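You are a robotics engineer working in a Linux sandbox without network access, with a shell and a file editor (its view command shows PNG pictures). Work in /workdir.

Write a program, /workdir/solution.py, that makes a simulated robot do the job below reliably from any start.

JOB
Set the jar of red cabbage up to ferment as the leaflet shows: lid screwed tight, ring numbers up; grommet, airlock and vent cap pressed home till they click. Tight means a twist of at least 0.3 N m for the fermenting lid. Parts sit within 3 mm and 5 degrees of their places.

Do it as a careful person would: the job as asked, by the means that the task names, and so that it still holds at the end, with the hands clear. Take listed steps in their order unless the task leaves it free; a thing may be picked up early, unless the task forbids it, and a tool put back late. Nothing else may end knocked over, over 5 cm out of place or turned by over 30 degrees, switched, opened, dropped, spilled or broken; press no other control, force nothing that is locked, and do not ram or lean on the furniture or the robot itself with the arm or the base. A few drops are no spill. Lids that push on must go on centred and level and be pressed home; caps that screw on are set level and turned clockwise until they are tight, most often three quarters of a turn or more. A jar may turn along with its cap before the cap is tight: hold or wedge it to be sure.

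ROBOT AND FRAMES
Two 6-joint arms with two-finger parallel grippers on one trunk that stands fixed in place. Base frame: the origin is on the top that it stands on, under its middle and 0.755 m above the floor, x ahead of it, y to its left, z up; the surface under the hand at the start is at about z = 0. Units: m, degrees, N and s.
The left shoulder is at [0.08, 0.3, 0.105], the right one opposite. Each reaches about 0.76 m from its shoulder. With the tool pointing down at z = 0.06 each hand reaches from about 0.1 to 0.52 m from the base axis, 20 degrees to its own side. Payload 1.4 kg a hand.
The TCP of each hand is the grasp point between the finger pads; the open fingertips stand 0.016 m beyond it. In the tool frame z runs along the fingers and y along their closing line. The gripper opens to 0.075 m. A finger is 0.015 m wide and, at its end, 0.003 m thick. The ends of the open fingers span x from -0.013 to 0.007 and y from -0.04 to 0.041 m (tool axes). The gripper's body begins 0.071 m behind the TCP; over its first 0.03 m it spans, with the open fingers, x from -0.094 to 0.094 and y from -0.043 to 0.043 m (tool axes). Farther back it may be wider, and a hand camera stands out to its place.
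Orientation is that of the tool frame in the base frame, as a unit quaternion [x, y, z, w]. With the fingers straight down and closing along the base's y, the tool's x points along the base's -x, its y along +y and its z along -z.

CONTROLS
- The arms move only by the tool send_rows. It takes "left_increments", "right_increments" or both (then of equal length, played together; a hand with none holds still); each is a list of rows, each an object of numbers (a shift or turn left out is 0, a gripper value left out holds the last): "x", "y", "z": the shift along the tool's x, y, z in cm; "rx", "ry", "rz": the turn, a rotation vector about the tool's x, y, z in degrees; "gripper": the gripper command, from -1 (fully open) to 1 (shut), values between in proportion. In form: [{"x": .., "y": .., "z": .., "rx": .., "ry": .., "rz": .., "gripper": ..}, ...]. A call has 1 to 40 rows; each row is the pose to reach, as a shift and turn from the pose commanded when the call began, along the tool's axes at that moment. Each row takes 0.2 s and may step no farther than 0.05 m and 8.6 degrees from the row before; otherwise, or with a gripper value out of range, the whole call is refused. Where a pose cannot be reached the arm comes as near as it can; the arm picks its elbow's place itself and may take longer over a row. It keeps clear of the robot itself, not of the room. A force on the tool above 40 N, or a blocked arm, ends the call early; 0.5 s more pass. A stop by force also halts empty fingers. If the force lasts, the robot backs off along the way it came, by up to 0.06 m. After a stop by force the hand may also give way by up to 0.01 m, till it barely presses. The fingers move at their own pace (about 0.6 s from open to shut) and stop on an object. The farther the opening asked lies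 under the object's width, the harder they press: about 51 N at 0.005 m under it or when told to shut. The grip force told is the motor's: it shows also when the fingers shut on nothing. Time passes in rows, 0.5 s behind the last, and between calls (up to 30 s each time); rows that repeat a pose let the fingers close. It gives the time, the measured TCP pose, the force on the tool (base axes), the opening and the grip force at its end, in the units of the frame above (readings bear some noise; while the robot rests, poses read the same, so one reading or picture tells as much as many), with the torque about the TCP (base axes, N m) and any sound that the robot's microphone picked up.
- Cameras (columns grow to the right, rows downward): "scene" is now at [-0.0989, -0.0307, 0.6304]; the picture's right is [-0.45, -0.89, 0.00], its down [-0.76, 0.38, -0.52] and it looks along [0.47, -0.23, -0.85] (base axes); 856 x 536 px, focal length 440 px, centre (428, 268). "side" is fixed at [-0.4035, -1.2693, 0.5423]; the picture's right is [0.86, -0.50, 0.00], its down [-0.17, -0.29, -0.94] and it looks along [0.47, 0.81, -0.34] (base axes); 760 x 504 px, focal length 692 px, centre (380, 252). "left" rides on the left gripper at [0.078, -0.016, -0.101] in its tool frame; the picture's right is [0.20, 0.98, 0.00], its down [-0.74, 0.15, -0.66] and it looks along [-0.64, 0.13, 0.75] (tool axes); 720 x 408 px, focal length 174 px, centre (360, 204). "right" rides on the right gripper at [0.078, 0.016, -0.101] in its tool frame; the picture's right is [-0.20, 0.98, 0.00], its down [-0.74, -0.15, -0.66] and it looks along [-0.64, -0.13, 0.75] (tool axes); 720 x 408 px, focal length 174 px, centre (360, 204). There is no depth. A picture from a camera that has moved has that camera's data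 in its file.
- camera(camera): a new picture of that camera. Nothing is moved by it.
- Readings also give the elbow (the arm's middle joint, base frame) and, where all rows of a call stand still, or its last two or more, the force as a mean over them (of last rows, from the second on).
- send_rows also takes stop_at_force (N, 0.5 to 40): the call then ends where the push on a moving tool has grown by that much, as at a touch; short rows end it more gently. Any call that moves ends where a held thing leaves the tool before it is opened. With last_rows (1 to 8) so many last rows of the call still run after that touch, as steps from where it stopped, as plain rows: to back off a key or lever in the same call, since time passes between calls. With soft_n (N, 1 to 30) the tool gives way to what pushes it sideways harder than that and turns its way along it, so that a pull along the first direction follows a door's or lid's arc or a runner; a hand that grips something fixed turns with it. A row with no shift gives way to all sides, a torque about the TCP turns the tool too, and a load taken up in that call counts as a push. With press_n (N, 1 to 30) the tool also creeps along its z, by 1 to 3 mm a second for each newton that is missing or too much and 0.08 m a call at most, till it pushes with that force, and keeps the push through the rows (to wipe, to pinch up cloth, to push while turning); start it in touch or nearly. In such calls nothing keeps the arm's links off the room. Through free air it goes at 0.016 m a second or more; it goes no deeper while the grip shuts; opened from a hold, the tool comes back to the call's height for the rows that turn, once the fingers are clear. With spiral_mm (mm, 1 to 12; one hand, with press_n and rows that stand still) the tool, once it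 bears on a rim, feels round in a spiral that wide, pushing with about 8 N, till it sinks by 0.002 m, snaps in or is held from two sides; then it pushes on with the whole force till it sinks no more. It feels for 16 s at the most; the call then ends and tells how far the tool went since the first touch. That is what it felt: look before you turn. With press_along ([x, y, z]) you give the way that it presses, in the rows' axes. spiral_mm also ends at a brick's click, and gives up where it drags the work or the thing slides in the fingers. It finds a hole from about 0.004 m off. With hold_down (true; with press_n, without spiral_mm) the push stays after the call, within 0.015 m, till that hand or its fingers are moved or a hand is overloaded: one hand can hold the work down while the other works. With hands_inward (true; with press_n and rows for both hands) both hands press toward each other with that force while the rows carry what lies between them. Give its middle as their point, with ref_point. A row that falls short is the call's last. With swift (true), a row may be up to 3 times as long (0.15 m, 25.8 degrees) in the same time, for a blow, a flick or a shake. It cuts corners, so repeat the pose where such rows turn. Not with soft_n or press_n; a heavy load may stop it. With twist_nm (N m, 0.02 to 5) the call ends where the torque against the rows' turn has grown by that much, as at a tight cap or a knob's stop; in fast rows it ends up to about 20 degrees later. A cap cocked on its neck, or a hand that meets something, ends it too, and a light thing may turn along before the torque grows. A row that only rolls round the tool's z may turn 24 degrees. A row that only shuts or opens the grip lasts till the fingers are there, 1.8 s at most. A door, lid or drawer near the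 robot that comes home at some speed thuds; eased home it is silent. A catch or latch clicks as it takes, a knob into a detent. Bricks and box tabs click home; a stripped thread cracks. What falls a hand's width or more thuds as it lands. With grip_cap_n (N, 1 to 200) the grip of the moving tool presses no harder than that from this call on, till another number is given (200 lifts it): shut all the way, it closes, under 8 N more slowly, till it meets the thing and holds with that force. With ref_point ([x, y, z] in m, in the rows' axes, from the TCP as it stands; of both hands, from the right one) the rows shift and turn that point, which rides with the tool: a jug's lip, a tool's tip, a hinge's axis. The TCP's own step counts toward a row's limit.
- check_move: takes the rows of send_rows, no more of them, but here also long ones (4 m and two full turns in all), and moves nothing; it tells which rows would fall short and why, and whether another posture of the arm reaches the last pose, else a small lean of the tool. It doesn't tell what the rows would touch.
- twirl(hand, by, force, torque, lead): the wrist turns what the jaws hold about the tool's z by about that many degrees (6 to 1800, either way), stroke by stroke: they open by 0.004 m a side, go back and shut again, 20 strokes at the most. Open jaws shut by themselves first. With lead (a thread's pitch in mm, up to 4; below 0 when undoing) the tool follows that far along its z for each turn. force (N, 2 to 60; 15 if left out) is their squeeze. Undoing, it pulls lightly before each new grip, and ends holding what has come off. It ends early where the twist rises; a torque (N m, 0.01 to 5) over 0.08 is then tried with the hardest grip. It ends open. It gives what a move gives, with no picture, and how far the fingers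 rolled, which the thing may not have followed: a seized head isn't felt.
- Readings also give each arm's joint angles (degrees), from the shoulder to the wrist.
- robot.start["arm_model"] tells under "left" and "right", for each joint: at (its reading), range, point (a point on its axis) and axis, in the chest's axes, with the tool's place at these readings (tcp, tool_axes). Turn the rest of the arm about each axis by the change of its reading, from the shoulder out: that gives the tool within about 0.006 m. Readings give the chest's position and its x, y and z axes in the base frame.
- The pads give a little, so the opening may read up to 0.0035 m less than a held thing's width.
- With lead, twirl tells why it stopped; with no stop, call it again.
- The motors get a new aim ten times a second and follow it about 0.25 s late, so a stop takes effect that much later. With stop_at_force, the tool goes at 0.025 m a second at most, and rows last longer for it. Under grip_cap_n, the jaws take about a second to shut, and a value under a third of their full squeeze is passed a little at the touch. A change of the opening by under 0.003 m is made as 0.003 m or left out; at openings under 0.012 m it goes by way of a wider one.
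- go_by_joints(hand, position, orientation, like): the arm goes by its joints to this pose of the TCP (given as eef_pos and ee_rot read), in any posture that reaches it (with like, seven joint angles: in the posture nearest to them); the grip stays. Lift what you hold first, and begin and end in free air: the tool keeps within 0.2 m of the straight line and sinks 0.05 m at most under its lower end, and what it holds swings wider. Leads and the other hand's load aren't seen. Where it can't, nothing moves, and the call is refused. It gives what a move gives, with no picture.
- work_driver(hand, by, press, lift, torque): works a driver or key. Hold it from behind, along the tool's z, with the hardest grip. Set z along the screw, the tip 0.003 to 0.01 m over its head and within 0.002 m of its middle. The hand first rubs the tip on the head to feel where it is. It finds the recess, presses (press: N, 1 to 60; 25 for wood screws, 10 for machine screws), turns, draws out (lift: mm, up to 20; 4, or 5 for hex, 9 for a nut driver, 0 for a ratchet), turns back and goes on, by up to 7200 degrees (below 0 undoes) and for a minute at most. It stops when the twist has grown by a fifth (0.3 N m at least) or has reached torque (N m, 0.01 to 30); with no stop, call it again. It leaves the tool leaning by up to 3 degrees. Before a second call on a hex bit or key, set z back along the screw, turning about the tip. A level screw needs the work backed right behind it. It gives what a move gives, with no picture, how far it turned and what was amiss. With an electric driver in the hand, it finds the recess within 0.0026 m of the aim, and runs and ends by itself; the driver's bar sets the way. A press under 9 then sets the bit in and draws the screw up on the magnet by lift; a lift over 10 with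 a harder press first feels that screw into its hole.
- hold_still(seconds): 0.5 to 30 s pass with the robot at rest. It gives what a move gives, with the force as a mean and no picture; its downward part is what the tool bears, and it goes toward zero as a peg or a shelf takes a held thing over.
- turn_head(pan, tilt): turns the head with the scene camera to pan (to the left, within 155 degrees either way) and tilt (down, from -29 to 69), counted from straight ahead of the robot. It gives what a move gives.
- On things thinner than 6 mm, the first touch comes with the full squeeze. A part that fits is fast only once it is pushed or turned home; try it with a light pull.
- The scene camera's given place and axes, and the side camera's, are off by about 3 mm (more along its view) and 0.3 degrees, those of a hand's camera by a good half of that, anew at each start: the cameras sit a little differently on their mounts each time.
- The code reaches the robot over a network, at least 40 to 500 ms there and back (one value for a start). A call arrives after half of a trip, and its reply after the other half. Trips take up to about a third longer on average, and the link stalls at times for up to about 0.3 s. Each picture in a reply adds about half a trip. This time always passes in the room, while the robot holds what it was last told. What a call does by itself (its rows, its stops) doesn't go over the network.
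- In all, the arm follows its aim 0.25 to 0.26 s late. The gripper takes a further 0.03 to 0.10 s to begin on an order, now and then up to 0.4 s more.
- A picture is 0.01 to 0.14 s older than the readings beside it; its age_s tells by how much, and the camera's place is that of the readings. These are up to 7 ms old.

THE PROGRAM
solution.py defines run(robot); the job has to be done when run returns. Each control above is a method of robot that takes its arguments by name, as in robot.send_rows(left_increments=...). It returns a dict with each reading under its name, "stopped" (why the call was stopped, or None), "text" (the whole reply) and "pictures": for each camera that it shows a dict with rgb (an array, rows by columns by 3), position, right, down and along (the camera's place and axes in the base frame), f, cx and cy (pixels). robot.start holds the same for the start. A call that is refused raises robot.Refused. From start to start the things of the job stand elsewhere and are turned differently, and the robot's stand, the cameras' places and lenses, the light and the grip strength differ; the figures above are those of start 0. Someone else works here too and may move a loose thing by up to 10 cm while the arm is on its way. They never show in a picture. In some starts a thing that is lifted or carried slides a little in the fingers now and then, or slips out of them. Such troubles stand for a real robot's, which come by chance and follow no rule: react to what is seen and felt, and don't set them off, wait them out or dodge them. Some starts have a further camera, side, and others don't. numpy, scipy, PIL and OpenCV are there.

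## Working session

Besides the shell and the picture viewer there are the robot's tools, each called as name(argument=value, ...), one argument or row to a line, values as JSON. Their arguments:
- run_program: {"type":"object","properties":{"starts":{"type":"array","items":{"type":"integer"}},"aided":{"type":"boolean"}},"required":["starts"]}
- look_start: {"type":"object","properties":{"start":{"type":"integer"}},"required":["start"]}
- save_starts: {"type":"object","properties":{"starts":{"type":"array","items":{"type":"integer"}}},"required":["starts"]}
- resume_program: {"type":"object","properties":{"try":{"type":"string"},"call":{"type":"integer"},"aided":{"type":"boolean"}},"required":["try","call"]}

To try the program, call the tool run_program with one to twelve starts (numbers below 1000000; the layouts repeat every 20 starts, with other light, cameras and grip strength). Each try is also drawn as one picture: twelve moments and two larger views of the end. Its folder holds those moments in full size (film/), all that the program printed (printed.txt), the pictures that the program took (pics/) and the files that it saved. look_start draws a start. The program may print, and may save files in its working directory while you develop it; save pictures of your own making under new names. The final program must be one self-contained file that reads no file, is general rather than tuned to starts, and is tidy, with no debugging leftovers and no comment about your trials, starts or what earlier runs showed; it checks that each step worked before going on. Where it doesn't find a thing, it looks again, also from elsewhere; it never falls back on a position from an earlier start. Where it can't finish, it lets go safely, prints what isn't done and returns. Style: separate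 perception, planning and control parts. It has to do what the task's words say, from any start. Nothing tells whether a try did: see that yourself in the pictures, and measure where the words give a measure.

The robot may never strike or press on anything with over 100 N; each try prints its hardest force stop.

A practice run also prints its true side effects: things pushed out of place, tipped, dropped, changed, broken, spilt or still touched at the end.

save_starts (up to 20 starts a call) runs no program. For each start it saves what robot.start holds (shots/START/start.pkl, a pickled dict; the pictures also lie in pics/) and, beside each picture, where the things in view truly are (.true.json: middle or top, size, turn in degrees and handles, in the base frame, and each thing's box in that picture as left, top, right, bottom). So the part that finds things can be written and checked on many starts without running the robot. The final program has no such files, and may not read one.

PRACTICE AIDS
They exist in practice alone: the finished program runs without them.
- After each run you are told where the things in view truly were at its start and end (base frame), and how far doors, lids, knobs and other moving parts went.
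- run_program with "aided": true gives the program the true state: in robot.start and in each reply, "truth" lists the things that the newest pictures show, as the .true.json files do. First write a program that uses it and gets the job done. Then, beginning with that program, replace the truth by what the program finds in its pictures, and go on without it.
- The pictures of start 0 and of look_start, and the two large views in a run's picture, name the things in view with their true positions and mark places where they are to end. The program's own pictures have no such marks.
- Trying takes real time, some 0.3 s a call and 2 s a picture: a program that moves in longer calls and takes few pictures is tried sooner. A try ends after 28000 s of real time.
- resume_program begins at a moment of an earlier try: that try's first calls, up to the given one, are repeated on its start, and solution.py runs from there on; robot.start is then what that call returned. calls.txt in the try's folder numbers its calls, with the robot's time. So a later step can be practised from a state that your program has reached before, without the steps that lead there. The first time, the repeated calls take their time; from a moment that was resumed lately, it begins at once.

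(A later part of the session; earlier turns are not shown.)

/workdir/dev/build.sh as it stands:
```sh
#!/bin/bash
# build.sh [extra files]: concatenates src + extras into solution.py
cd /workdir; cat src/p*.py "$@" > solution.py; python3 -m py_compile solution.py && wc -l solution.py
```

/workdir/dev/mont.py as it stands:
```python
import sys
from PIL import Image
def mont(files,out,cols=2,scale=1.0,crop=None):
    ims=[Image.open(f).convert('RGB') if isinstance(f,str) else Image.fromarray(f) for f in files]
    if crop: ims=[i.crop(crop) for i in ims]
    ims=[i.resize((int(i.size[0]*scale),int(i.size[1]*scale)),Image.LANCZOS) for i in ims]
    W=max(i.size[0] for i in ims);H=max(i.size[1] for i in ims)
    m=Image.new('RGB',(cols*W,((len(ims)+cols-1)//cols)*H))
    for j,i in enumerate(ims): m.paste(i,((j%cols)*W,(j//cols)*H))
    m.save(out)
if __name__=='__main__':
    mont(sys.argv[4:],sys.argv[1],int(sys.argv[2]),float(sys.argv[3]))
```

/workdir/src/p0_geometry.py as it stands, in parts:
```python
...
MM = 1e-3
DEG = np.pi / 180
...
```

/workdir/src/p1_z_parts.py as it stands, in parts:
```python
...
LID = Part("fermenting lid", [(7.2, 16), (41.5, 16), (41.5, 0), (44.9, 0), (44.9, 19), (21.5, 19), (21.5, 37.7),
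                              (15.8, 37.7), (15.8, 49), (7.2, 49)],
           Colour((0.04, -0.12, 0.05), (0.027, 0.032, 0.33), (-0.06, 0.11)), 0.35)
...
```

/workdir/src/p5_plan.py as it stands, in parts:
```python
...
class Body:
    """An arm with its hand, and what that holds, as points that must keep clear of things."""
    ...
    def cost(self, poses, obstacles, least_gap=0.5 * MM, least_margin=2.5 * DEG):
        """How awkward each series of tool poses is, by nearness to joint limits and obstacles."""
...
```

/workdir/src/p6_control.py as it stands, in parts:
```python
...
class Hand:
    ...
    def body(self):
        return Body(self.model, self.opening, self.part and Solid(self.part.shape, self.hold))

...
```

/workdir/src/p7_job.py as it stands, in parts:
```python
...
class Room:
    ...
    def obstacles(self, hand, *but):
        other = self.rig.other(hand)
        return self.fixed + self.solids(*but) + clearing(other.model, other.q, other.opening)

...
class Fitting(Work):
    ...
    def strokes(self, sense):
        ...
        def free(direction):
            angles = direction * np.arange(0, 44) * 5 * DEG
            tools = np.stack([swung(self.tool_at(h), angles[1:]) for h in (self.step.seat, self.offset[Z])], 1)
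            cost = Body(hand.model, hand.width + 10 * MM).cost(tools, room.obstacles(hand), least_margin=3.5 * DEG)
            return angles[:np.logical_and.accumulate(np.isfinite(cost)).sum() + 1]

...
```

```bash
cd /workdir && cat src/p4_parts.py
```

```text
# ======================================================================================
# Perception: finding and measuring the parts
# ======================================================================================

def likeness(part, rgb):
    """How much (0 to 1) colours look like the part rather than like its surroundings."""
    colours = Colour.of(rgb)
    other = np.minimum(np.minimum(*[ground.misfit(colours) for ground in GROUNDS]) + 1, 14)
    return 1 / (1 + np.exp(np.minimum((part.colour.misfit(colours) - other) / 2, 30)))


class Edges:
    """The edges of a part that should show in a view, and where in the picture they are found."""

    def __init__(self, part, T, view, others, reach):
        self.view = view
        edges = part.shape.outline(T, view.eye)
        seen = view.sees(edges[0], others)
        points, runs, outs, self.outer = (column[seen] for column in edges)
        self.shown = seen[edges[3]].mean()
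        if not self.shown:
            return
        self.local = apply(inverse(T), points)
        at, self.normal = view.across(points, runs, outs)
        self.pixel = view.depth(T[:3, 3]) / view.focal
        self.reach = max(2.0, reach / self.pixel)
        step = max(0.5, self.reach / 30)
        band = int(np.clip(2 * MM / self.pixel, 2.5, 6) / step + 1.5)
        offsets = np.arange(-np.ceil(self.reach / step) - band - 1, np.ceil(self.reach / step) + band + 1.5) * step
        rgb = view.profiles(view.image, at, self.normal, offsets)
        like = np.cumsum(likeness(part, rgb), 1)
        inside = (like[:, band - 1:-band - 1] - like[:, :-2 * band]) / (band - 1)
        outside = (like[:, 2 * band:] - like[:, band + 1:1 - band]) / (band - 1)
        change = norm(rgb[:, 2:] - rgb[:, :-2])[:, band - 1:1 - band]
        fitting = np.where(self.outer[:, None], (0.4 + 0.6 * inside) * (1 - 0.4 * outside),
                           0.25 + 0.5 * np.maximum(inside, outside))
        self.offsets = offsets[band:-band]
        self.score = np.sqrt(change / (change + 40)) * fitting
        offset, strength = peak(np.sqrt(change) * fitting, self.offsets, 0.8 * self.reach)
        self.target = at + offset[:, None] * self.normal
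        self.trust = np.clip(strength / 1.2 - 0.7, 0, 1)
        self.contrast = (inside - outside)[:, inside.shape[1] // 2]

    def rate(self, T, steps, blur):
        """How well the picture's edges would agree with the part after each of many steps from pose T."""
        shifts = steps @ self.equations(T)[1][:, :6].T
        step = self.offsets[1] - self.offsets[0]
        score = cv2.GaussianBlur(self.score.astype(np.float32), (0, 1), blur / self.pixel / step)
        index = np.clip((shifts - self.offsets[0]) / step + 0.5, 0, len(self.offsets) - 1).astype(int)
        return score[np.arange(len(score)), index].mean(1) * self.shown

    def equations(self, T):
        """Misses in pixels, and their change with the part's pose and with the camera's."""
        points = apply(T, self.local)
        slope = self.view.slope(points, self.normal)
        rows = np.c_[slope, np.cross(points - T[:3, 3], slope), -slope, np.cross(slope, points - self.view.eye)]
        return dot(self.target - self.view.project(points), self.normal), rows


class Sighting:
    """Where a part is taken to be, and how well pictures bear that out.

    `match` is the share of its outline that has the part's colour on the inside only, `sharp` the
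    share that lies on an edge of the picture, and `shown` how many whole outlines were in sight.
    `seen` is its pose with the error of one camera's pose left in, so that it cancels for that hand.
    For a part that is `held`, `cov` is the doubt of how it lies in that hand.
    """

    def __init__(self, part, T, cov, held=False):
        self.part, self.T, self.seen, self.cov, self.held = part, T, T, cov, held
        self.match = self.sharp = self.shown = self.surprise = 0.0

    @property
    def place(self):
        return self.T[:3, 3]

    @property
    def axis(self):
        return self.T[:3, 2]

    @property
    def solid(self):
        return Solid(self.part.shape, self.T)

    @property
    def quality(self):
        return (0.4 * self.match + 0.6 * self.sharp) * min(1.0, 0.5 + self.shown / 2)

    def judge(self, found):
        self.edges = found  # DEV
        if found:
            weights = [edges.shown / edges.pixel for edges in found]
            fits = [edges.trust * (np.abs(edges.equations(self.T)[0]) < 0.9) for edges in found]
            self.shown = sum(edges.shown for edges in found)
            self.match = np.average([edges.contrast[edges.outer].mean() for edges in found], weights=weights)
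            self.sharp = np.average([fit.mean() for fit in fits], weights=weights)


def roughly(guess, views, others=()):
    """The pose, of those that the guess allows, at which most of the part's edges show in the views."""
    rng = np.random.default_rng(0)
    found = [Edges(guess.part, guess.T, view, others, 14 * MM) for view in views]
    found = [edges for edges in found if edges.shown > 0.08]
    mean, spread, prior = np.zeros(6), guess.cov, np.linalg.inv(guess.cov)
    for blur in (1.2, 0.8, 0.5) if found else ():
        steps = rng.multivariate_normal(mean, spread, 700)
        score = sum(edges.rate(guess.T, steps, blur * MM) for edges in found) / sum(edges.shown for edges in found)
        elite = steps[np.argsort(0.002 * dot(steps, steps @ prior) - score)[:15]]
        mean, spread = elite[:8].mean(0), np.cov(elite.T) + 0.1 * spread
    return Sighting(guess.part, nudged(guess.T, mean), guess.cov)


def fit_parts(guesses, views, others=(), reaches=(3, 2, 1.2, 1), starts=()):
    """Fits the poses of parts, and of the cameras too, to the parts' edges in the views. It begins at
    the guesses and the views' poses, or at the starts. The first part may ride with the first camera."""
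    sightings = [Sighting(guess.part, guess.T, guess.cov) for guess in guesses]
    cameras = [copy.copy(view) for view in views]
    unknowns, firsts = sightings + cameras, list(guesses) + list(views)
    for unknown, T in zip(unknowns, starts):
        unknown.T = T
    prior, links = block_diag(*[np.linalg.inv(first.cov) for first in firsts]), np.eye(6 * len(firsts))
    if guesses[0].held:
        links[:6, 6 * len(guesses):6 * len(guesses) + 6] = -carried(guesses[0].place - views[0].eye)

    def strays():
        aims = [first.T for first in firsts]
        if guesses[0].held:
            aims[0] = cameras[0].T @ inverse(views[0].T) @ aims[0]
        return np.concatenate([difference(aim, now.T) for aim, now in zip(aims, unknowns)])

    for reach in reaches:
        found = []
        for i, sighting in enumerate(sightings):
            rest = [other.solid for other in sightings if other is not sighting] + list(others)
            for j, camera in enumerate(cameras, len(sightings)):
                edges = Edges(sighting.part, sighting.T, camera, rest, reach * MM)
                if edges.shown > 0.08:
                    found.append((sighting, edges, np.r_[6 * i:6 * i + 6, 6 * j:6 * j + 6]))
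        for _ in range(3):
            information, pull = links.T @ prior @ links, links.T @ prior @ strays()
            for sighting, edges, index in found:
                misses, rows = edges.equations(sighting.T)
                weight = edges.trust * robust_weight(misses, 0.6 * edges.reach) / (0.4 * edges.reach) ** 2
                information[np.ix_(index, index)] += rows.T @ (rows * weight[:, None])
                pull[index] += rows.T @ (weight * misses)
            for unknown, step in zip(unknowns, np.linalg.solve(information, pull).reshape(-1, 6)):
                unknown.T = nudged(unknown.T, step)
    cov = np.linalg.inv(information)
    for i, sighting in enumerate(sightings):
        sighting.judge([edges for owner, edges, _ in found if owner is sighting])
        sighting.cov, sighting.surprise = cov[6 * i:6 * i + 6, 6 * i:6 * i + 6], strays() @ prior @ strays()
        sighting.seen = views[0].T @ inverse(cameras[0].T) @ sighting.T
    return sightings


def aligned(view, marks, others):
    """The view, shifted across its line of sight to where the most edges of some landmarks show."""
    shifts = np.transpose(grid(*[np.arange(-7, 7.1, 0.5) * MM] * 2))
    steps = np.c_[shifts @ along_axis(view.eye, marks[-1].place - view.eye)[:3, :2].T, np.zeros((len(shifts), 3))]
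    score, shown = 0, 1e-9
    for mark in marks:
        edges = Edges(mark.part, mark.T, view, [other.solid for other in marks if other is not mark] + others, 9 * MM)
        if edges.shown > 0.08:
            score, shown = score + edges.rate(mark.T, steps, 0.6 * MM), shown + edges.shown
    view = copy.copy(view)
    view.T = nudged(view.T, -steps[(score / shown - 0.002 * np.square(norm(shifts) / (2 * MM))).argmax()])
    return view


def gauge(guess, marks, views, others):
    """Fits a part together with landmarks on the jar, which set the frame. The cameras may be off by
    more than they think, and the part by more than its guess allows, so the fit is begun thrice."""
    def merit(sightings):
        weights = [mark.shown + 0.01 for mark in sightings[1:]]
        return (sightings[0].quality + np.average([mark.sharp for mark in sightings[1:]], weights=weights)
                - 0.002 * sightings[0].surprise)

    views = [copy.copy(view) for view in views]
    for view in views:
        view.cov = view.cov + spread_of(1.5 * MM, 0.15 * DEG)
    shifted = [aligned(view, marks, [guess.solid] + others) for view in views]
    start = shifted[0].T @ inverse(views[0].T) @ guess.T if guess.held else guess.T
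    wide = Sighting(guess.part, guess.T, 9 * guess.cov, guess.held)
    rough = roughly(Sighting(guess.part, start, wide.cov), shifted, [mark.solid for mark in marks] + others)
    rest = [known.T for known in marks + shifted]
    tries = [fit_parts([first] + marks, views, others, reaches, starts) for first, reaches, starts in (
        (guess, (4, 3, 2, 1.2, 1), ()), (guess, (3, 2, 1.2, 1), [start] + rest), (wide, (3, 2, 1.2, 1), [rough.T] + rest))]
    say("    merits", np.array([merit(sightings) for sightings in tries]))  # DEV
    return tries[np.argmax([merit(sightings) - handicap for sightings, handicap in zip(tries, (0, 0, 0.06))])]


def ways_to_rest(part, spot):
    """Guesses at how a part rests near a spot: on the board, on the table or across the board's edge."""
    beyond = np.abs(spot[:2]) - BOARD_HALF
    outward = np.eye(3)[beyond.argmax()] * np.sign(spot)
    shape, beyond = part.shape, beyond.max()
    headings = np.arange(8) * np.pi / 4
    axes = [] if part is AIRLOCK else [UP]
    if part in ROLLERS:
        axes += list(np.c_[np.cos(headings), np.sin(headings), np.zeros(8)])
    guesses = []
    for axis in axes:
        ways = [(BOARD_TOP, axis, 1)] if beyond < 12 * MM else []
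        if beyond > min(shape.radius, shape.height) - 15 * MM:
            ways.append((0, axis, 1))
        if -10 * MM < beyond < shape.radius + 10 * MM and axis is UP:
            ways.append((0, UP + outward * BOARD_TOP / (shape.radius + max(beyond, 0)), 3))
        for level, leaning, doubt in ways:
            T = along_axis(spot * (1, 1, 0), leaning)
            T[2, 3] = level - apply(T, shape.corners)[:, 2].min()
            tilt = 2 * DEG * doubt if axis is UP else np.array([5, 5, 15]) * DEG
            guesses.append(Sighting(part, T, spread_of((6 * MM, 6 * MM, doubt * MM), tilt)))
    return guesses


def blobs(part, view):
    """Spots on the table where the view shows a patch of about the part's colour and size."""
    mask = (likeness(part, cv2.GaussianBlur(view.image, (0, 0), 0.8)) > 0.5).astype(np.uint8)
    mask = cv2.morphologyEx(cv2.morphologyEx(mask, cv2.MORPH_CLOSE, np.ones((3, 3))), cv2.MORPH_OPEN, np.ones((3, 3)))
    _, _, stats, centres = cv2.connectedComponentsWithStats(mask)
    rays = np.c_[(centres[1:] - view.centre) / view.focal, np.ones(len(centres) - 1)]
    depth = (BOARD_TOP + 6 * MM - view.eye[2]) / np.minimum(rays @ view.T[2, :3], -1e-3)
    spots = view.eye + depth[:, None] * rays @ view.T[:3, :3].T
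    area = stats[1:, cv2.CC_STAT_AREA] * (depth / view.focal) ** 2 / norm(rays)
    share = area / (np.pi * part.shape.radius * max(part.shape.radius, part.shape.height / 2))
    fits = (share > 0.2) & (share < 2.5) & (np.abs(spots[:, :2]) < WORK_AREA).all(1) & view.sees(spots)
    return spots[fits], np.exp(-np.log(share[fits]) ** 2)


def sharpest(views, point, count, others=()):
    """The views that show a point best, each from another direction."""
    points = point + np.r_[np.eye(3), -np.eye(3)[:2]] * 12 * MM
    worth = np.array([view.sees(points, others).mean() ** 2 * view.focal / norm(point - view.eye) * (view.fit > 0.5)
                      for view in views]) * np.linspace(0.8, 1, len(views))
    rays = np.array([view.eye - point for view in views])
    chosen = []
    while len(chosen) < count and worth.any():
        chosen.append(worth.argmax())
        worth *= np.clip(angle_between(rays, rays[chosen[-1]]) / (30 * DEG) - 0.1, 0, 1)
    return [views[i] for i in chosen]


def examine(part, views, spot, others=()):
    """The best fit of a part that rests near a spot, whichever way it lies."""
    def best_first(sightings):
        return sorted(sightings, key=lambda sighting: -sighting.quality)

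    guesses = ways_to_rest(part, spot)
    if not views:
        return guesses[0]
    tries = best_first(fit_parts([roughly(guess, views[:3], others)], views[:3], others, (3, 1.5))[0] for guess in guesses)
    tries = [fit_parts([Sighting(part, rough.T, spread_of((6 * MM, 6 * MM, doubt * MM), 2 * doubt * DEG))], views, others)[0]
             for rough in tries[:2] for doubt in (1.5, 6)]
    return best_first(tries)[0]


def search(part, views, others=()):
    """The best sighting of a part that rests anywhere in the views, or None."""
    spots, worth = (np.concatenate(column) for column in zip(*[blobs(part, view) for view in views]))
    for body in others:
        worth = worth * (body.distance(spots) > 0)
    best = None
    for _ in range(5):
        near = norm(spots[:, None] - spots) < 15 * MM
        if not worth.any() or (best and best.quality > 0.7):
            break
        group = near[(near @ worth * (worth > 0)).argmax()]
        spot = np.average(spots[group], 0, worth[group])
        sighting = examine(part, sharpest(views, spot, 4, others), spot, others)
        worth = worth * ~group
        if sighting.quality > (best.quality if best else 0.3):
            best = sighting
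    return best


def rested(sighting):
    """A guess for a closer fit: the part set down on what is under it, and level if it nearly is."""
    level = angle_between(sighting.axis, UP) < 4.5 * DEG
    T = along_axis(sighting.place, UP if level else sighting.axis)
    corners = apply(T, sighting.part.shape.corners)
    lift = (BOARD_TOP * (np.abs(corners[:, :2]) < BOARD_HALF - 2 * MM).all(1) - corners[:, 2]).max()
    if abs(lift) > 5 * MM:
        return Sighting(sighting.part, T, spread_of(4 * MM, 4 * DEG))
    T[2, 3] += lift
    return Sighting(sighting.part, T, spread_of(np.array([4, 4, 0.4 if level else 1.5]) * MM, (0.5 if level else 4) * DEG))


def look_over(known, view, earlier, others):
    """Fits a resting part anew in a fresh view, helped by earlier ones if it is still there."""
    guess = Sighting(known.part, known.T, spread_of(np.array([5, 5, 2]) * MM, 5 * DEG))
    alone = fit_parts([roughly(guess, [view], others)], [view], others)[0]
    if alone.quality < 0.35 or norm(alone.place - known.place) > 8 * MM:
        return alone
    views = [view] + earlier
    both = fit_parts([Sighting(known.part, alone.T, guess.cov)], views, others)[0]
    return fit_parts([rested(both)], views, others)[0]
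```

```bash
cd /workdir && cat dev/hooks.py dev/mock.py dev/lib.py dev/sec.sh
```

```text
# ---- dev hooks
import pickle as _pk, time as _time
np.set_printoptions(linewidth=200,precision=2,suppress=True)
_LOG=[]; _TRUTH={}; _txt=open('log.txt','w'); _G={'calls':0,'tag':'survey','rows':[],'n':0}
def say(*a): print(*a,file=_txt,flush=True)
_call=Rig.call
def _c(self,control,**k):
    _G['calls']+=1
    r=_call(self,control,**k)
    if 'clock' in r: _G['moved']=_G['calls']
    for t in r.get('truth',[]) or []: _TRUTH[t['name']]=dict(t,at=_G['calls'])
    if r.get('stopped'): say('STOPPED',r['stopped'])
    for key in r:
        if key not in self.robot.start and key not in('pictures',) and 'mean force' not in key and 'joints allow' not in key and key!='taken': say('  key',key,r[key])
    for w in ('click','thud','crack','sound'):
        if w in r.get('text',''): say('  SOUND',[l for l in r['text'].split('\n') if w in l]); break
    return r
Rig.call=_c
_look=Rig.look
_pf=open('log.pkl','wb')
def _l(self,camera,things=(),picture=None):
    p=picture or self.picture(camera)
    v=_look(self,camera,things,p)
    p=dict(p); p['rgb']=cv2.imencode('.png',p['rgb'],[cv2.IMWRITE_PNG_COMPRESSION,1])[1]
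    v.n=len(_LOG); _LOG.append(1)
    _pk.dump(dict(tag=_G['tag'],cam=camera,pic=p,last={k:x for k,x in self.readings.items() if k not in('pictures','text','truth')},truth=dict(_TRUTH),T=v.T,cov=v.cov,fit=v.fit,base=self.sight.base,
        gain=np.median(self.sight.gains[camera],0) if self.sight.gains[camera] else 1,states={k:m.state.copy() for k,m in self.sight.models.items()},blocks=[(b.corners,b.planes) for b in v.blocks]),_pf); _pf.flush()
    if v.fit<0.6: say('  pic',v.n,camera,'fit %.2f'%v.fit)
    return v
Rig.look=_l
def begin(room):
    _G['room']=room; st=room.rig.robot.start
    _pk.dump({k:v for k,v in st.items() if k!='pictures'},open('start.pkl','wb'))
    for t in st.get('truth',[]) or []: _TRUTH[t['name']]=dict(t,at=0)
def _key(r): return '%.1f_%.4f_%.4f'%(r['clock'],r['left_eef_pos'][0],r['right_eef_pos'][0])
def save_state():
    room=_G['room']; rig=room.rig; st=rig.robot.start
    d=dict(start={k:st[k] for k in('arm_model','chest position')},pictures={c:st['pictures'][c] for c in SIDES},base=rig.sight.base,gains=rig.sight.gains,
        models={k:{a:getattr(m,a) for a in('state','cov','seen_at') if hasattr(m,a)} for k,m in rig.sight.models.items()},
        hands={k:{a:getattr(h,a) for a in('aim','bias','way','load','lost')} for k,h in rig.hands.items()},calls=_G.get('moved',0),truth=_TRUTH,
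        loose={p.name:(s.T,s.cov) for p,s in room.loose.items()},placed={p.name:(s.T,s.cov) for p,s in room.placed.items()})
    _pk.dump(d,open('state_%s.pkl'%_key(rig.readings),'wb'))
_prepare=prepare
def prepare(robot):
    if robot.start['clock']<1: return _prepare(robot)
    import glob
    num=lambda k: np.array([float(x) for x in k.split('_')])*(.002,1,1)
    f=min(glob.glob('/workdir/runs/*/state_*.pkl'),key=lambda f: norm(num(f.split('state_')[1][:-4])-num(_key(robot.start))))
    say('resumed',_key(robot.start),f); d=_pk.load(open(f,'rb'))
    robot.start.update(d['start']); robot.start['pictures']=d['pictures']; rig=Rig(robot); S=rig.sight; S.base,S.gains=d['base'],d['gains']
    S.models={l.name:ArmModel(S.arms[l.name],S.base,l.told) for l in S.lenses.values()}; S.models['scene']=HeadModel(S.base)
    for k,x in d['models'].items(): S.models[k].__dict__.update(x)
    for k,x in d['hands'].items(): rig.hands[k].__dict__.update(x)
    room=Room(rig); P={p.name:p for p in(*PARTS,JAR)}; _G['calls']=d['calls']; _TRUTH.update(d['truth'])
    room.loose,room.placed=({P[n]:Sighting(P[n],*x) for n,x in d[k].items()} for k in('loose','placed'))
    begin(room); return room
def mark(step):
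    _G['tag']=step.part.name; _G['rows']=[]; _G['n']=LEAFLET.index(step)+1; save_state()
    say('==',step.part.name,'t=%.0f'%_G['room'].rig.readings['clock'],'resume at',_G.get('moved',0),'cpu %.0f'%_time.process_time())
def in_tool(tool,goal):
    d=difference(tool,goal); return np.r_[goal[:3,:3].T@d[:3]/MM,goal[:3,:3].T@d[3:]/DEG]
def tell(s):
    out='%s q%.2f (m%.2f s%.2f sh%.1f) at %s tilt %.1f'%(s.part.name.split()[-1],s.quality,s.match,s.sharp,s.shown,np.round(s.place/MM,1),angle_between(s.axis,UP)/DEG)
    t=_TRUTH.get({'jar':'jar of red cabbage'}.get(s.part.name,s.part.name)); b=_TRUTH.get('fermenting board')
    if t and b and s.part is not JAR: out+=' | true %s tilt %s%s'%(np.round((np.array(t['centre'])-np.r_[b['centre'][:2],0])/MM),t['tilt'],'' if t['at']>=_G['calls']-2 else ' (old)')
    return out
def _crop(v,ss,size=230):
    c=v.project(ss[0].place[None])[0]; r=max(ss[0].part.shape.reach*1.45,.028)*v.focal/v.depth(ss[0].place)*max(1,norm(ss[0].place-v.eye)/v.depth(ss[0].place))**.7
    sc=size/2/r; up=unit(v.project(ss[0].place[None]+UP*1e-3)[0]-c); R=np.array([[-up[1],up[0]],[-up[0],-up[1]]])*sc
    M=np.c_[R,size/2-R@c]
    im=cv2.warpAffine((np.clip(v.image/255,0,1)**.75*255).astype(np.uint8),M,(size,size),flags=cv2.INTER_CUBIC)
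    for q,col in zip(ss,[(255,0,255)]+[(0,255,255)]*9):
        P=q.part.shape.outline(q.T,v.eye)[0]; ok=v.sees(P,[o.solid for o in ss if o is not q])
        for p in v.project(P[ok])@M[:,:2].T+M[:,2]: cv2.circle(im,(int(p[0]*16),int(p[1]*16)),11,col,-1,cv2.LINE_AA,4)
    return im
_ff=open('fits.pkl','wb')
def note(label,ss,expected=None):
    vs={}
    for s in ss:
        for e in getattr(s,'edges',[]): vs.setdefault(e.view.n,e.view)
    say(' ',label,'c%d'%_G['calls'],'pics',list(vs),tell(ss[0]),*(['moved',in_tool(ss[0].seen@turn(Z,0),expected)[:5]] if expected is not None else []))
    if ss[1:]: say('      ',*['%s s%.2f sh%.1f'%(s.part.name.split()[-1],s.sharp,s.shown)+(str(np.round(s.place/MM,1)) if s.part is PLATE else '') for s in ss[1:]],'cam',np.round(difference(ss[0].seen,ss[0].T)[:3]/MM,1))
    _pk.dump(dict(label=label,tag=_G['tag'],parts=[(s.part.name,s.T,s.quality) for s in ss],views={n:v.T for n,v in vs.items()}),_ff); _ff.flush()
    for n,v in list(vs.items())[:1 if label=='look' else 2]:
        im=_crop(v,ss); cv2.putText(im,'%s %d'%(label,n),(3,14),0,.45,(255,255,0),1); _G['rows'].append(im)
    ims=_G['rows'][-30:]; ims=ims+[np.zeros_like(ims[0])]*(-len(ims)%6) if ims else []
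    if ims: cv2.imwrite('ov%d.jpg'%_G['n'],np.vstack([np.hstack(ims[i:i+6]) for i in range(0,len(ims),6)])[...,::-1])
def truly(part):
    t=_TRUTH.get(part.name); b=_TRUTH.get('fermenting board')
    return 'true %s tilt %s%s'%(np.round((np.array(t['centre'])-np.r_[b['centre'][:2],0])/MM),t['tilt'],'' if t['at']>=_G['calls']-2 else ' (old)') if t and b else ''
def finish():
    room=_G.get('room')
    if room:
        room.rig.picture('scene'); say('== end t=%.0f cpu %.0f calls %d'%(room.rig.readings['clock'],_time.process_time(),_G['calls']))
        for st in LEAFLET: say('  FINAL',st.part.name,truly(st.part))
_run=run
def run(robot):
    try: _run(robot)
    except Exception as e:
        import traceback; say(traceback.format_exc()); print('CRASH',repr(e)[:80])
"""dry run of the job's logic: python3 dev/mock.py layout fault_rate seed [v]"""
import sys,glob,pickle,json,time
exec(''.join(open(f).read() for f in sorted(glob.glob('/workdir/src/p*.py'))))
np.set_printoptions(linewidth=200,precision=1,suppress=True)
L,RATE,SEED=int(sys.argv[1]),float(sys.argv[2]),int(sys.argv[3]); V=len(sys.argv)>4; rng=np.random.default_rng(SEED)
def say(*a):
    if V or str(a[0]).startswith(('TROUBLE','FAULT','==','  setting','  LOST')): print(*a,flush=True)
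note=begin=lambda *a:None
tell=lambda s:np.round(s.place/MM); truly=lambda p:str(np.round(W[p][:3,3]/MM)); in_tool=lambda a,b:''
def mark(step): say('==',step.part.name,'calls',R.n); R.step=step
def finish(): print('END calls',R.n,np.array([norm((W[p]-home(p))[:3,3])/MM for p in STEP_OF]),'turn %.0f'%(R.turn/DEG),'snapped',len(R.snapped),'min gap %.0f'%(R.gap/MM))
st=pickle.load(open(f'/workdir/shots/{L}/start.pkl','rb'))
t={t['name']:t for c in('side','left','right','scene') for f in glob.glob(f'/workdir/shots/{L}/pics/000_{c}.true.json') for t in json.load(open(f))['things']}
b=np.array(t['fermenting board']['centre'])*(1,1,0)
def true_pose(t):
    c=np.array(t['centre'])-b; tilt=t['tilt']*DEG
    if tilt>1: return along_axis(c,np.r_[-np.sin(tilt)*np.array([np.cos(t['yaw']*DEG),np.sin(t['yaw']*DEG)]),np.cos(tilt)])
    be=np.abs(c[:2])-BOARD_HALF; return along_axis(c,UP*np.cos(tilt)+np.eye(3)[be.argmax()]*np.sign(c)*np.sin(tilt))
W={p:true_pose(t[p.name]) for p in PARTS}
FRICTION=FRICTION*1e-3; _ST=STIFFNESS
def fault(k): return rng.uniform()<RATE*k
def scatter(p):
    for _ in range(99):
        spot=np.r_[rng.uniform(-100,100),rng.uniform(-290,290),0]*MM
        if norm(spot)>.12 and all(norm((W[o][:3,3]-spot)[:2])>.07 for o in W if o is not p): break
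    g=ways_to_rest(p,spot); W[p]=g[rng.integers(len(g))].T
class Robot:
    class Refused(Exception): pass
    def __init__(s):
        s.start=st; s.r={k:v for k,v in st.items() if k!='pictures'}; s.n=0; s.held={}; s.turn=0; s.snapped=set(); s.gap=1; s.step=None
        s.cmd={h:pose(st[h+'_eef_pos'],Rotation.from_quat(st[h+'_ee_rot']).as_matrix()) for h in SIDES}
    def put(s,h,T):
        s.r=dict(s.r,**{h+'_eef_pos':T[:3,3].copy(),h+'_ee_rot':Rotation.from_matrix(T[:3,:3]).as_quat()},stopped=None,heard=None); s.n+=1
    def camera(s,camera): s.n+=1; return {'pictures':{camera:st['pictures'][camera]}}
    def turn_head(s,**k): return s.r
    def go_by_joints(s,hand,position,orientation):
        s.cmd[hand]=pose(position,Rotation.from_quat(orientation).as_matrix()); s.put(hand,s.cmd[hand]); return s.r
    def send_rows(s,grip_cap_n=None,**k):
        (key,rows),=k.items(); h=key.split('_')[0]; hand=RIG.hands[h]; last=np.eye(4); assert 0<len(rows)<=40
        for r in rows:
            T=pose(np.array([r['x'],r['y'],r['z']])/100,spin(np.array([r['rx'],r['ry'],r['rz']])*DEG)); d=difference(T,last); last=T
            assert np.isfinite(T).all()
            if norm(d[:3])>.05 or norm(d[3:])>8.6*DEG: print('REFUSED',norm(d[:3]),norm(d[3:])/DEG); raise s.Refused('step')
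        before=hand.tool; T=s.cmd[h]=s.cmd[h]@last; s.put(h,T); RIG.readings=s.r; g=rows[-1].get('gripper'); p=s.step and s.step.part
        if h in s.held:
            if g is None and fault(.01) and not s.step.engaged(home(s.step.base),W[p]): say('FAULT slide'); s.held[h]=s.held[h]@turn(Y,rng.normal()*10*DEG)@pose((0,0,-2*MM))
            W[p]=hand.tool@s.held[h]; o=s.step.offset(home(s.step.base),W[p])
            if norm(o[:2])<.012:
                floor=s.step.seat+(np.clip(1-s.turn/(520*DEG),0,1)*6*MM if p is LID else 0) if not fault(.1) or s.step.engaged(home(s.step.base),before@s.held[h]) else s.step.entry
                if o[2]<floor: s.put(h,pose(UP*(floor-o[2]))@T); RIG.readings=s.r; W[p]=hand.tool@s.held[h]
                if p is LID and o[2]<-.004: s.turn-=difference(hand.tool,before)[5]; s.r[h+'_moment']=np.array([0,0,.13+max(0,s.turn-520*DEG)*2.5]); s.r[h+'_wrist_force']=np.zeros(3)
            elif g is None and fault(.03): say('FAULT slip'); del s.held[h]; scatter(p); s.r.update({'stopped':'left the tool',h+'_grip_width':0.0})
        if g is not None:
            w=(1-g)/2*.075
            if g<1 and s.held.pop(h,None) is not None and W[p][2,3]<.06: W[p]=rested(Sighting(p,W[p],LOOSE)).T
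            if g<1 and p is FLOAT and s.step.engaged(home(AIRLOCK),W[p]): W[p]=home(p)
            if g==1 and h in s.held: w=s.r[h+'_grip_width']
            elif g==1 and p and norm(W[p][:3,3]-hand.tool[:3,3])<.06 and not fault(.05):
                w=round((s.r[h+'_grip_width']-WIDTH[0])*0+WIDTH[0],4); s.held[h]=inverse(hand.tool)@W[p]
            s.r[h+'_grip_width']=w
        elif fault(.003): say('FAULT stop'); s.r['stopped']='force'; s.cmd[h]=hand.arm.forward(hand.q)
        if hand.load.any() and getattr(s,'force',0)>18 and p not in s.snapped and not fault(.2): s.snapped.add(p); s.r['heard']='snap'
        if ROOM: s.gap=min(s.gap,hand.body.gaps(hand.q,[o for o in ROOM.obstacles(hand,p,s.step and s.step.base) if o is not BOARD and o is not JAR_WALL and o is not CABBAGE])[0,:-1].min())
        return s.r
R=Robot(); ROOM=None; WIDTH=[0]
_take=Room.take
def take(self,hand,part,hold,width): WIDTH[0]=width; return _take(self,hand,part,hold,width)
Room.take=take
_push=Work.push
def push(self,f): R.force=f; _push(self,f); R.force=0
Work.push=push
_follow=Hand.follow
def follow(self,*a,**k):
    global STIFFNESS
    STIFFNESS=_ST*1e6
    try: _follow(self,*a,**k)
    finally: STIFFNESS=_ST
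Hand.follow=follow
_press=Hand.press
def press(self,q,point,force): self.follow(q[None],self.model.torques(q,point,force))
Hand.press=press
def anchor(self,picture):
    self.base=pose(-b); self.models={h:ArmModel(self.arms[h],self.base,self.lenses[h].told) for h in SIDES}; self.models['scene']=HeadModel(self.base); return True
Sight.anchor=anchor
_ri=Room.__init__
def ri(self,rig):
    global RIG,ROOM; _ri(self,rig); RIG,ROOM=rig,self
Room.__init__=ri
def view(self,name,picture,joints,openings,things=()):
    v=View(name,picture); v.T,v.cov=self.models[name].predict(v.told if name=='scene' else joints[name]); v.fit=1; return v
Sight.view=view
def seen(p,q=.8,noise=.4):
    s=Sighting(p,nudged(W[p],rng.normal(size=6)*np.repeat([noise*MM,noise*DEG],3)),LOOSE); s.match=s.sharp=q; s.shown=2; return s
def search(part,views,*a,**k): return None if fault(.2) else seen(part)
def look_over(known,view,earlier,others):
    if fault(.1) and W[known.part][2,3]<.06: say('FAULT moved'); scatter(known.part)
    return seen(known.part,.8 if norm(W[known.part][:3,3]-known.place)<.01 else .1)
def gauge(guess,marks,views,others): return [seen(guess.part,.8 if norm(W[guess.part][:3,3]-guess.place)<.015 and not fault(.03) else .1)]+[seen(PLATE) if m.part is PLATE else m for m in marks]
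exec(open('/workdir/dev/mock_more.py').read())
t0=time.time(); run(R); print('%.0f s'%(time.time()-t0))
import glob,pickle,json,sys,time,os
exec(''.join(open(f).read() for f in sorted(glob.glob('/workdir/src/p*.py'))))
sys.path.insert(0,'/workdir/dev')
from mont import mont
np.set_printoptions(linewidth=200,precision=3,suppress=True)
def rd(l,h): return pose(l[h+'_eef_pos'],Rotation.from_quat(l[h+'_ee_rot']).as_matrix())
def start(s): return pickle.load(open(f'/workdir/shots/{s%20}/start.pkl','rb'))
def truth0(s): return {t['name']:t for c in('side','left','right','scene') for t in json.load(open(f'/workdir/shots/{s%20}/pics/000_{c}.true.json'))['things']}
def draw(v,curves=(),scale=1,crop=None,blocks=False,gamma=1):
    im=cv2.resize((np.clip(v.image/255,0,1)**gamma*255).astype(np.uint8),None,fx=scale,fy=scale,interpolation=cv2.INTER_CUBIC)
    if blocks:
        for b in v.blocks:
            if v.depth(b.corners).min()>0.005:
                cv2.polylines(im,[cv2.convexHull(np.clip((v.project(b.corners)+.5)*scale,-1e4,1e4).astype(np.int32))],True,(0,255,255),1)
    for P,col in curves:
        P=np.asarray(P)
        if len(P)==0: continue
        uv=v.project(P[v.depth(P)>0.01]) if P.shape[1]==3 else P
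        for p in (uv+0.5)*scale-0.5:
            if np.abs(p).max()<1e4: cv2.circle(im,(int(round(p[0]*16)),int(round(p[1]*16))),10,col,-1,cv2.LINE_AA,4)
    if crop is not None:
        c=(np.array(crop)*scale).astype(int); im=cv2.copyMakeBorder(im,600,600,600,600,cv2.BORDER_CONSTANT)[c[1]+600:c[3]+600,c[0]+600:c[2]+600]
    return im
def filepic(path):
    from PIL import Image
    d=json.load(open(path[:-4]+'.json')); d['rgb']=np.array(Image.open(path).convert('RGB')); return d
def load(run):
    f=open(f'/workdir/runs/{run}/log.pkl','rb'); L=[]
    while True:
        try: e=pickle.load(f)
        except Exception: break
        e['pic']['rgb']=cv2.imdecode(e['pic']['rgb'],1); L.append(e)
    return L
def replay(run,upto=None):
    """views of a logged run, localised anew"""
    st=pickle.load(open(f'/workdir/runs/{run}/start.pkl','rb')); L=load(run)[:upto]
    arms={h:Arm(st['arm_model'][h],np.array([0,0,.105])) for h in SIDES}
    S=Sight(arms,{c:filepic(f'/workdir/runs/{run}/pics/000_{c}.png') for c in SIDES}); S.anchor(filepic(f'/workdir/runs/{run}/pics/000_scene.png')); V=[]
    for e in L:
        J={h:arms[h].joints_for(rd(e['last'],h)) for h in SIDES}
        v=S.view(e['cam'],e['pic'],J,{h:e['last'][h+'_grip_width'] for h in SIDES}); v.e=e; v.tag=e['tag']; v.run=run; V.append(v)
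        v.tools={h:S.models[h].tool(J[h]) for h in SIDES}; del e['pic']
    return S,V
def tw(v,name):
    t=v.e['truth']; return np.array(t[name]['centre'])-np.r_[t['fermenting board']['centre'][:2],0]
RUNS=['014_start25','014_start32','014_start36','014_start29','014_start31','014_start22','009_start0']
#!/bin/bash
# sec.sh run pattern : prints one step's section of the log
awk -v p="$2" '/^== /{on=($0 ~ p)} on' /workdir/runs/$1/log.txt | cut -c1-${3:-170}
```

```bash
cd /workdir && python3 - <<'E'
import re
p='src/p7_job.py'; s=open(p).read()
s=s.replace("""            cost = Body(hand.model, hand.width + 10 * MM).cost(tools, room.obstacles(hand), least_margin=3.5 * DEG)
            return angles[:np.logical_and.accumulate(np.isfinite(cost)).sum() + 1]""","""            body, obstacles = Body(hand.model, hand.width + 10 * MM), room.obstacles(hand, LID)
            able = np.isfinite(body.cost(tools, obstacles, least_margin=3.5 * DEG))
            able[:2] |= able[2] & np.isfinite(body.cost(tools[:2], obstacles, -2 * MM, DEG))
            return angles[:np.logical_and.accumulate(able).sum() + 1]""")
open(p,'w').write(s)
E
(python3 dev/mock.py 1 0 0 > /tmp/m1.txt 2>&1 &  python3 dev/mock.py 12 0 0 > /tmp/m12.txt 2>&1; wait); tail -n 20 /tmp/m1.txt /tmp/m12.txt
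```

```text
==> /tmp/m1.txt <==
== press plate calls 20
== stoneware weight calls 62
== fermenting lid calls 99
== day counter ring calls 210
== grommet calls 242
== airlock calls 294
== airlock float calls 335
TROUBLE the left arm finds no free way [ -99. -218.   26.]
== vent cap calls 375
END calls 428 [0.4 0.4 0.5 0.5 0.3 0.4 0.  0.8] turn 532 snapped 3 min gap 3
36 s

==> /tmp/m12.txt <==
== press plate calls 20
== stoneware weight calls 62
== fermenting lid calls 96
== day counter ring calls 211
== grommet calls 243
== airlock calls 295
== airlock float calls 337
== vent cap calls 375
END calls 429 [0.4 0.4 0.5 0.4 0.4 0.4 0.  0.8] turn 532 snapped 3 min gap 3
26 s
```

```bash
cd /workdir && dev/build.sh dev/hooks.py
```

```text
2617 solution.py
```

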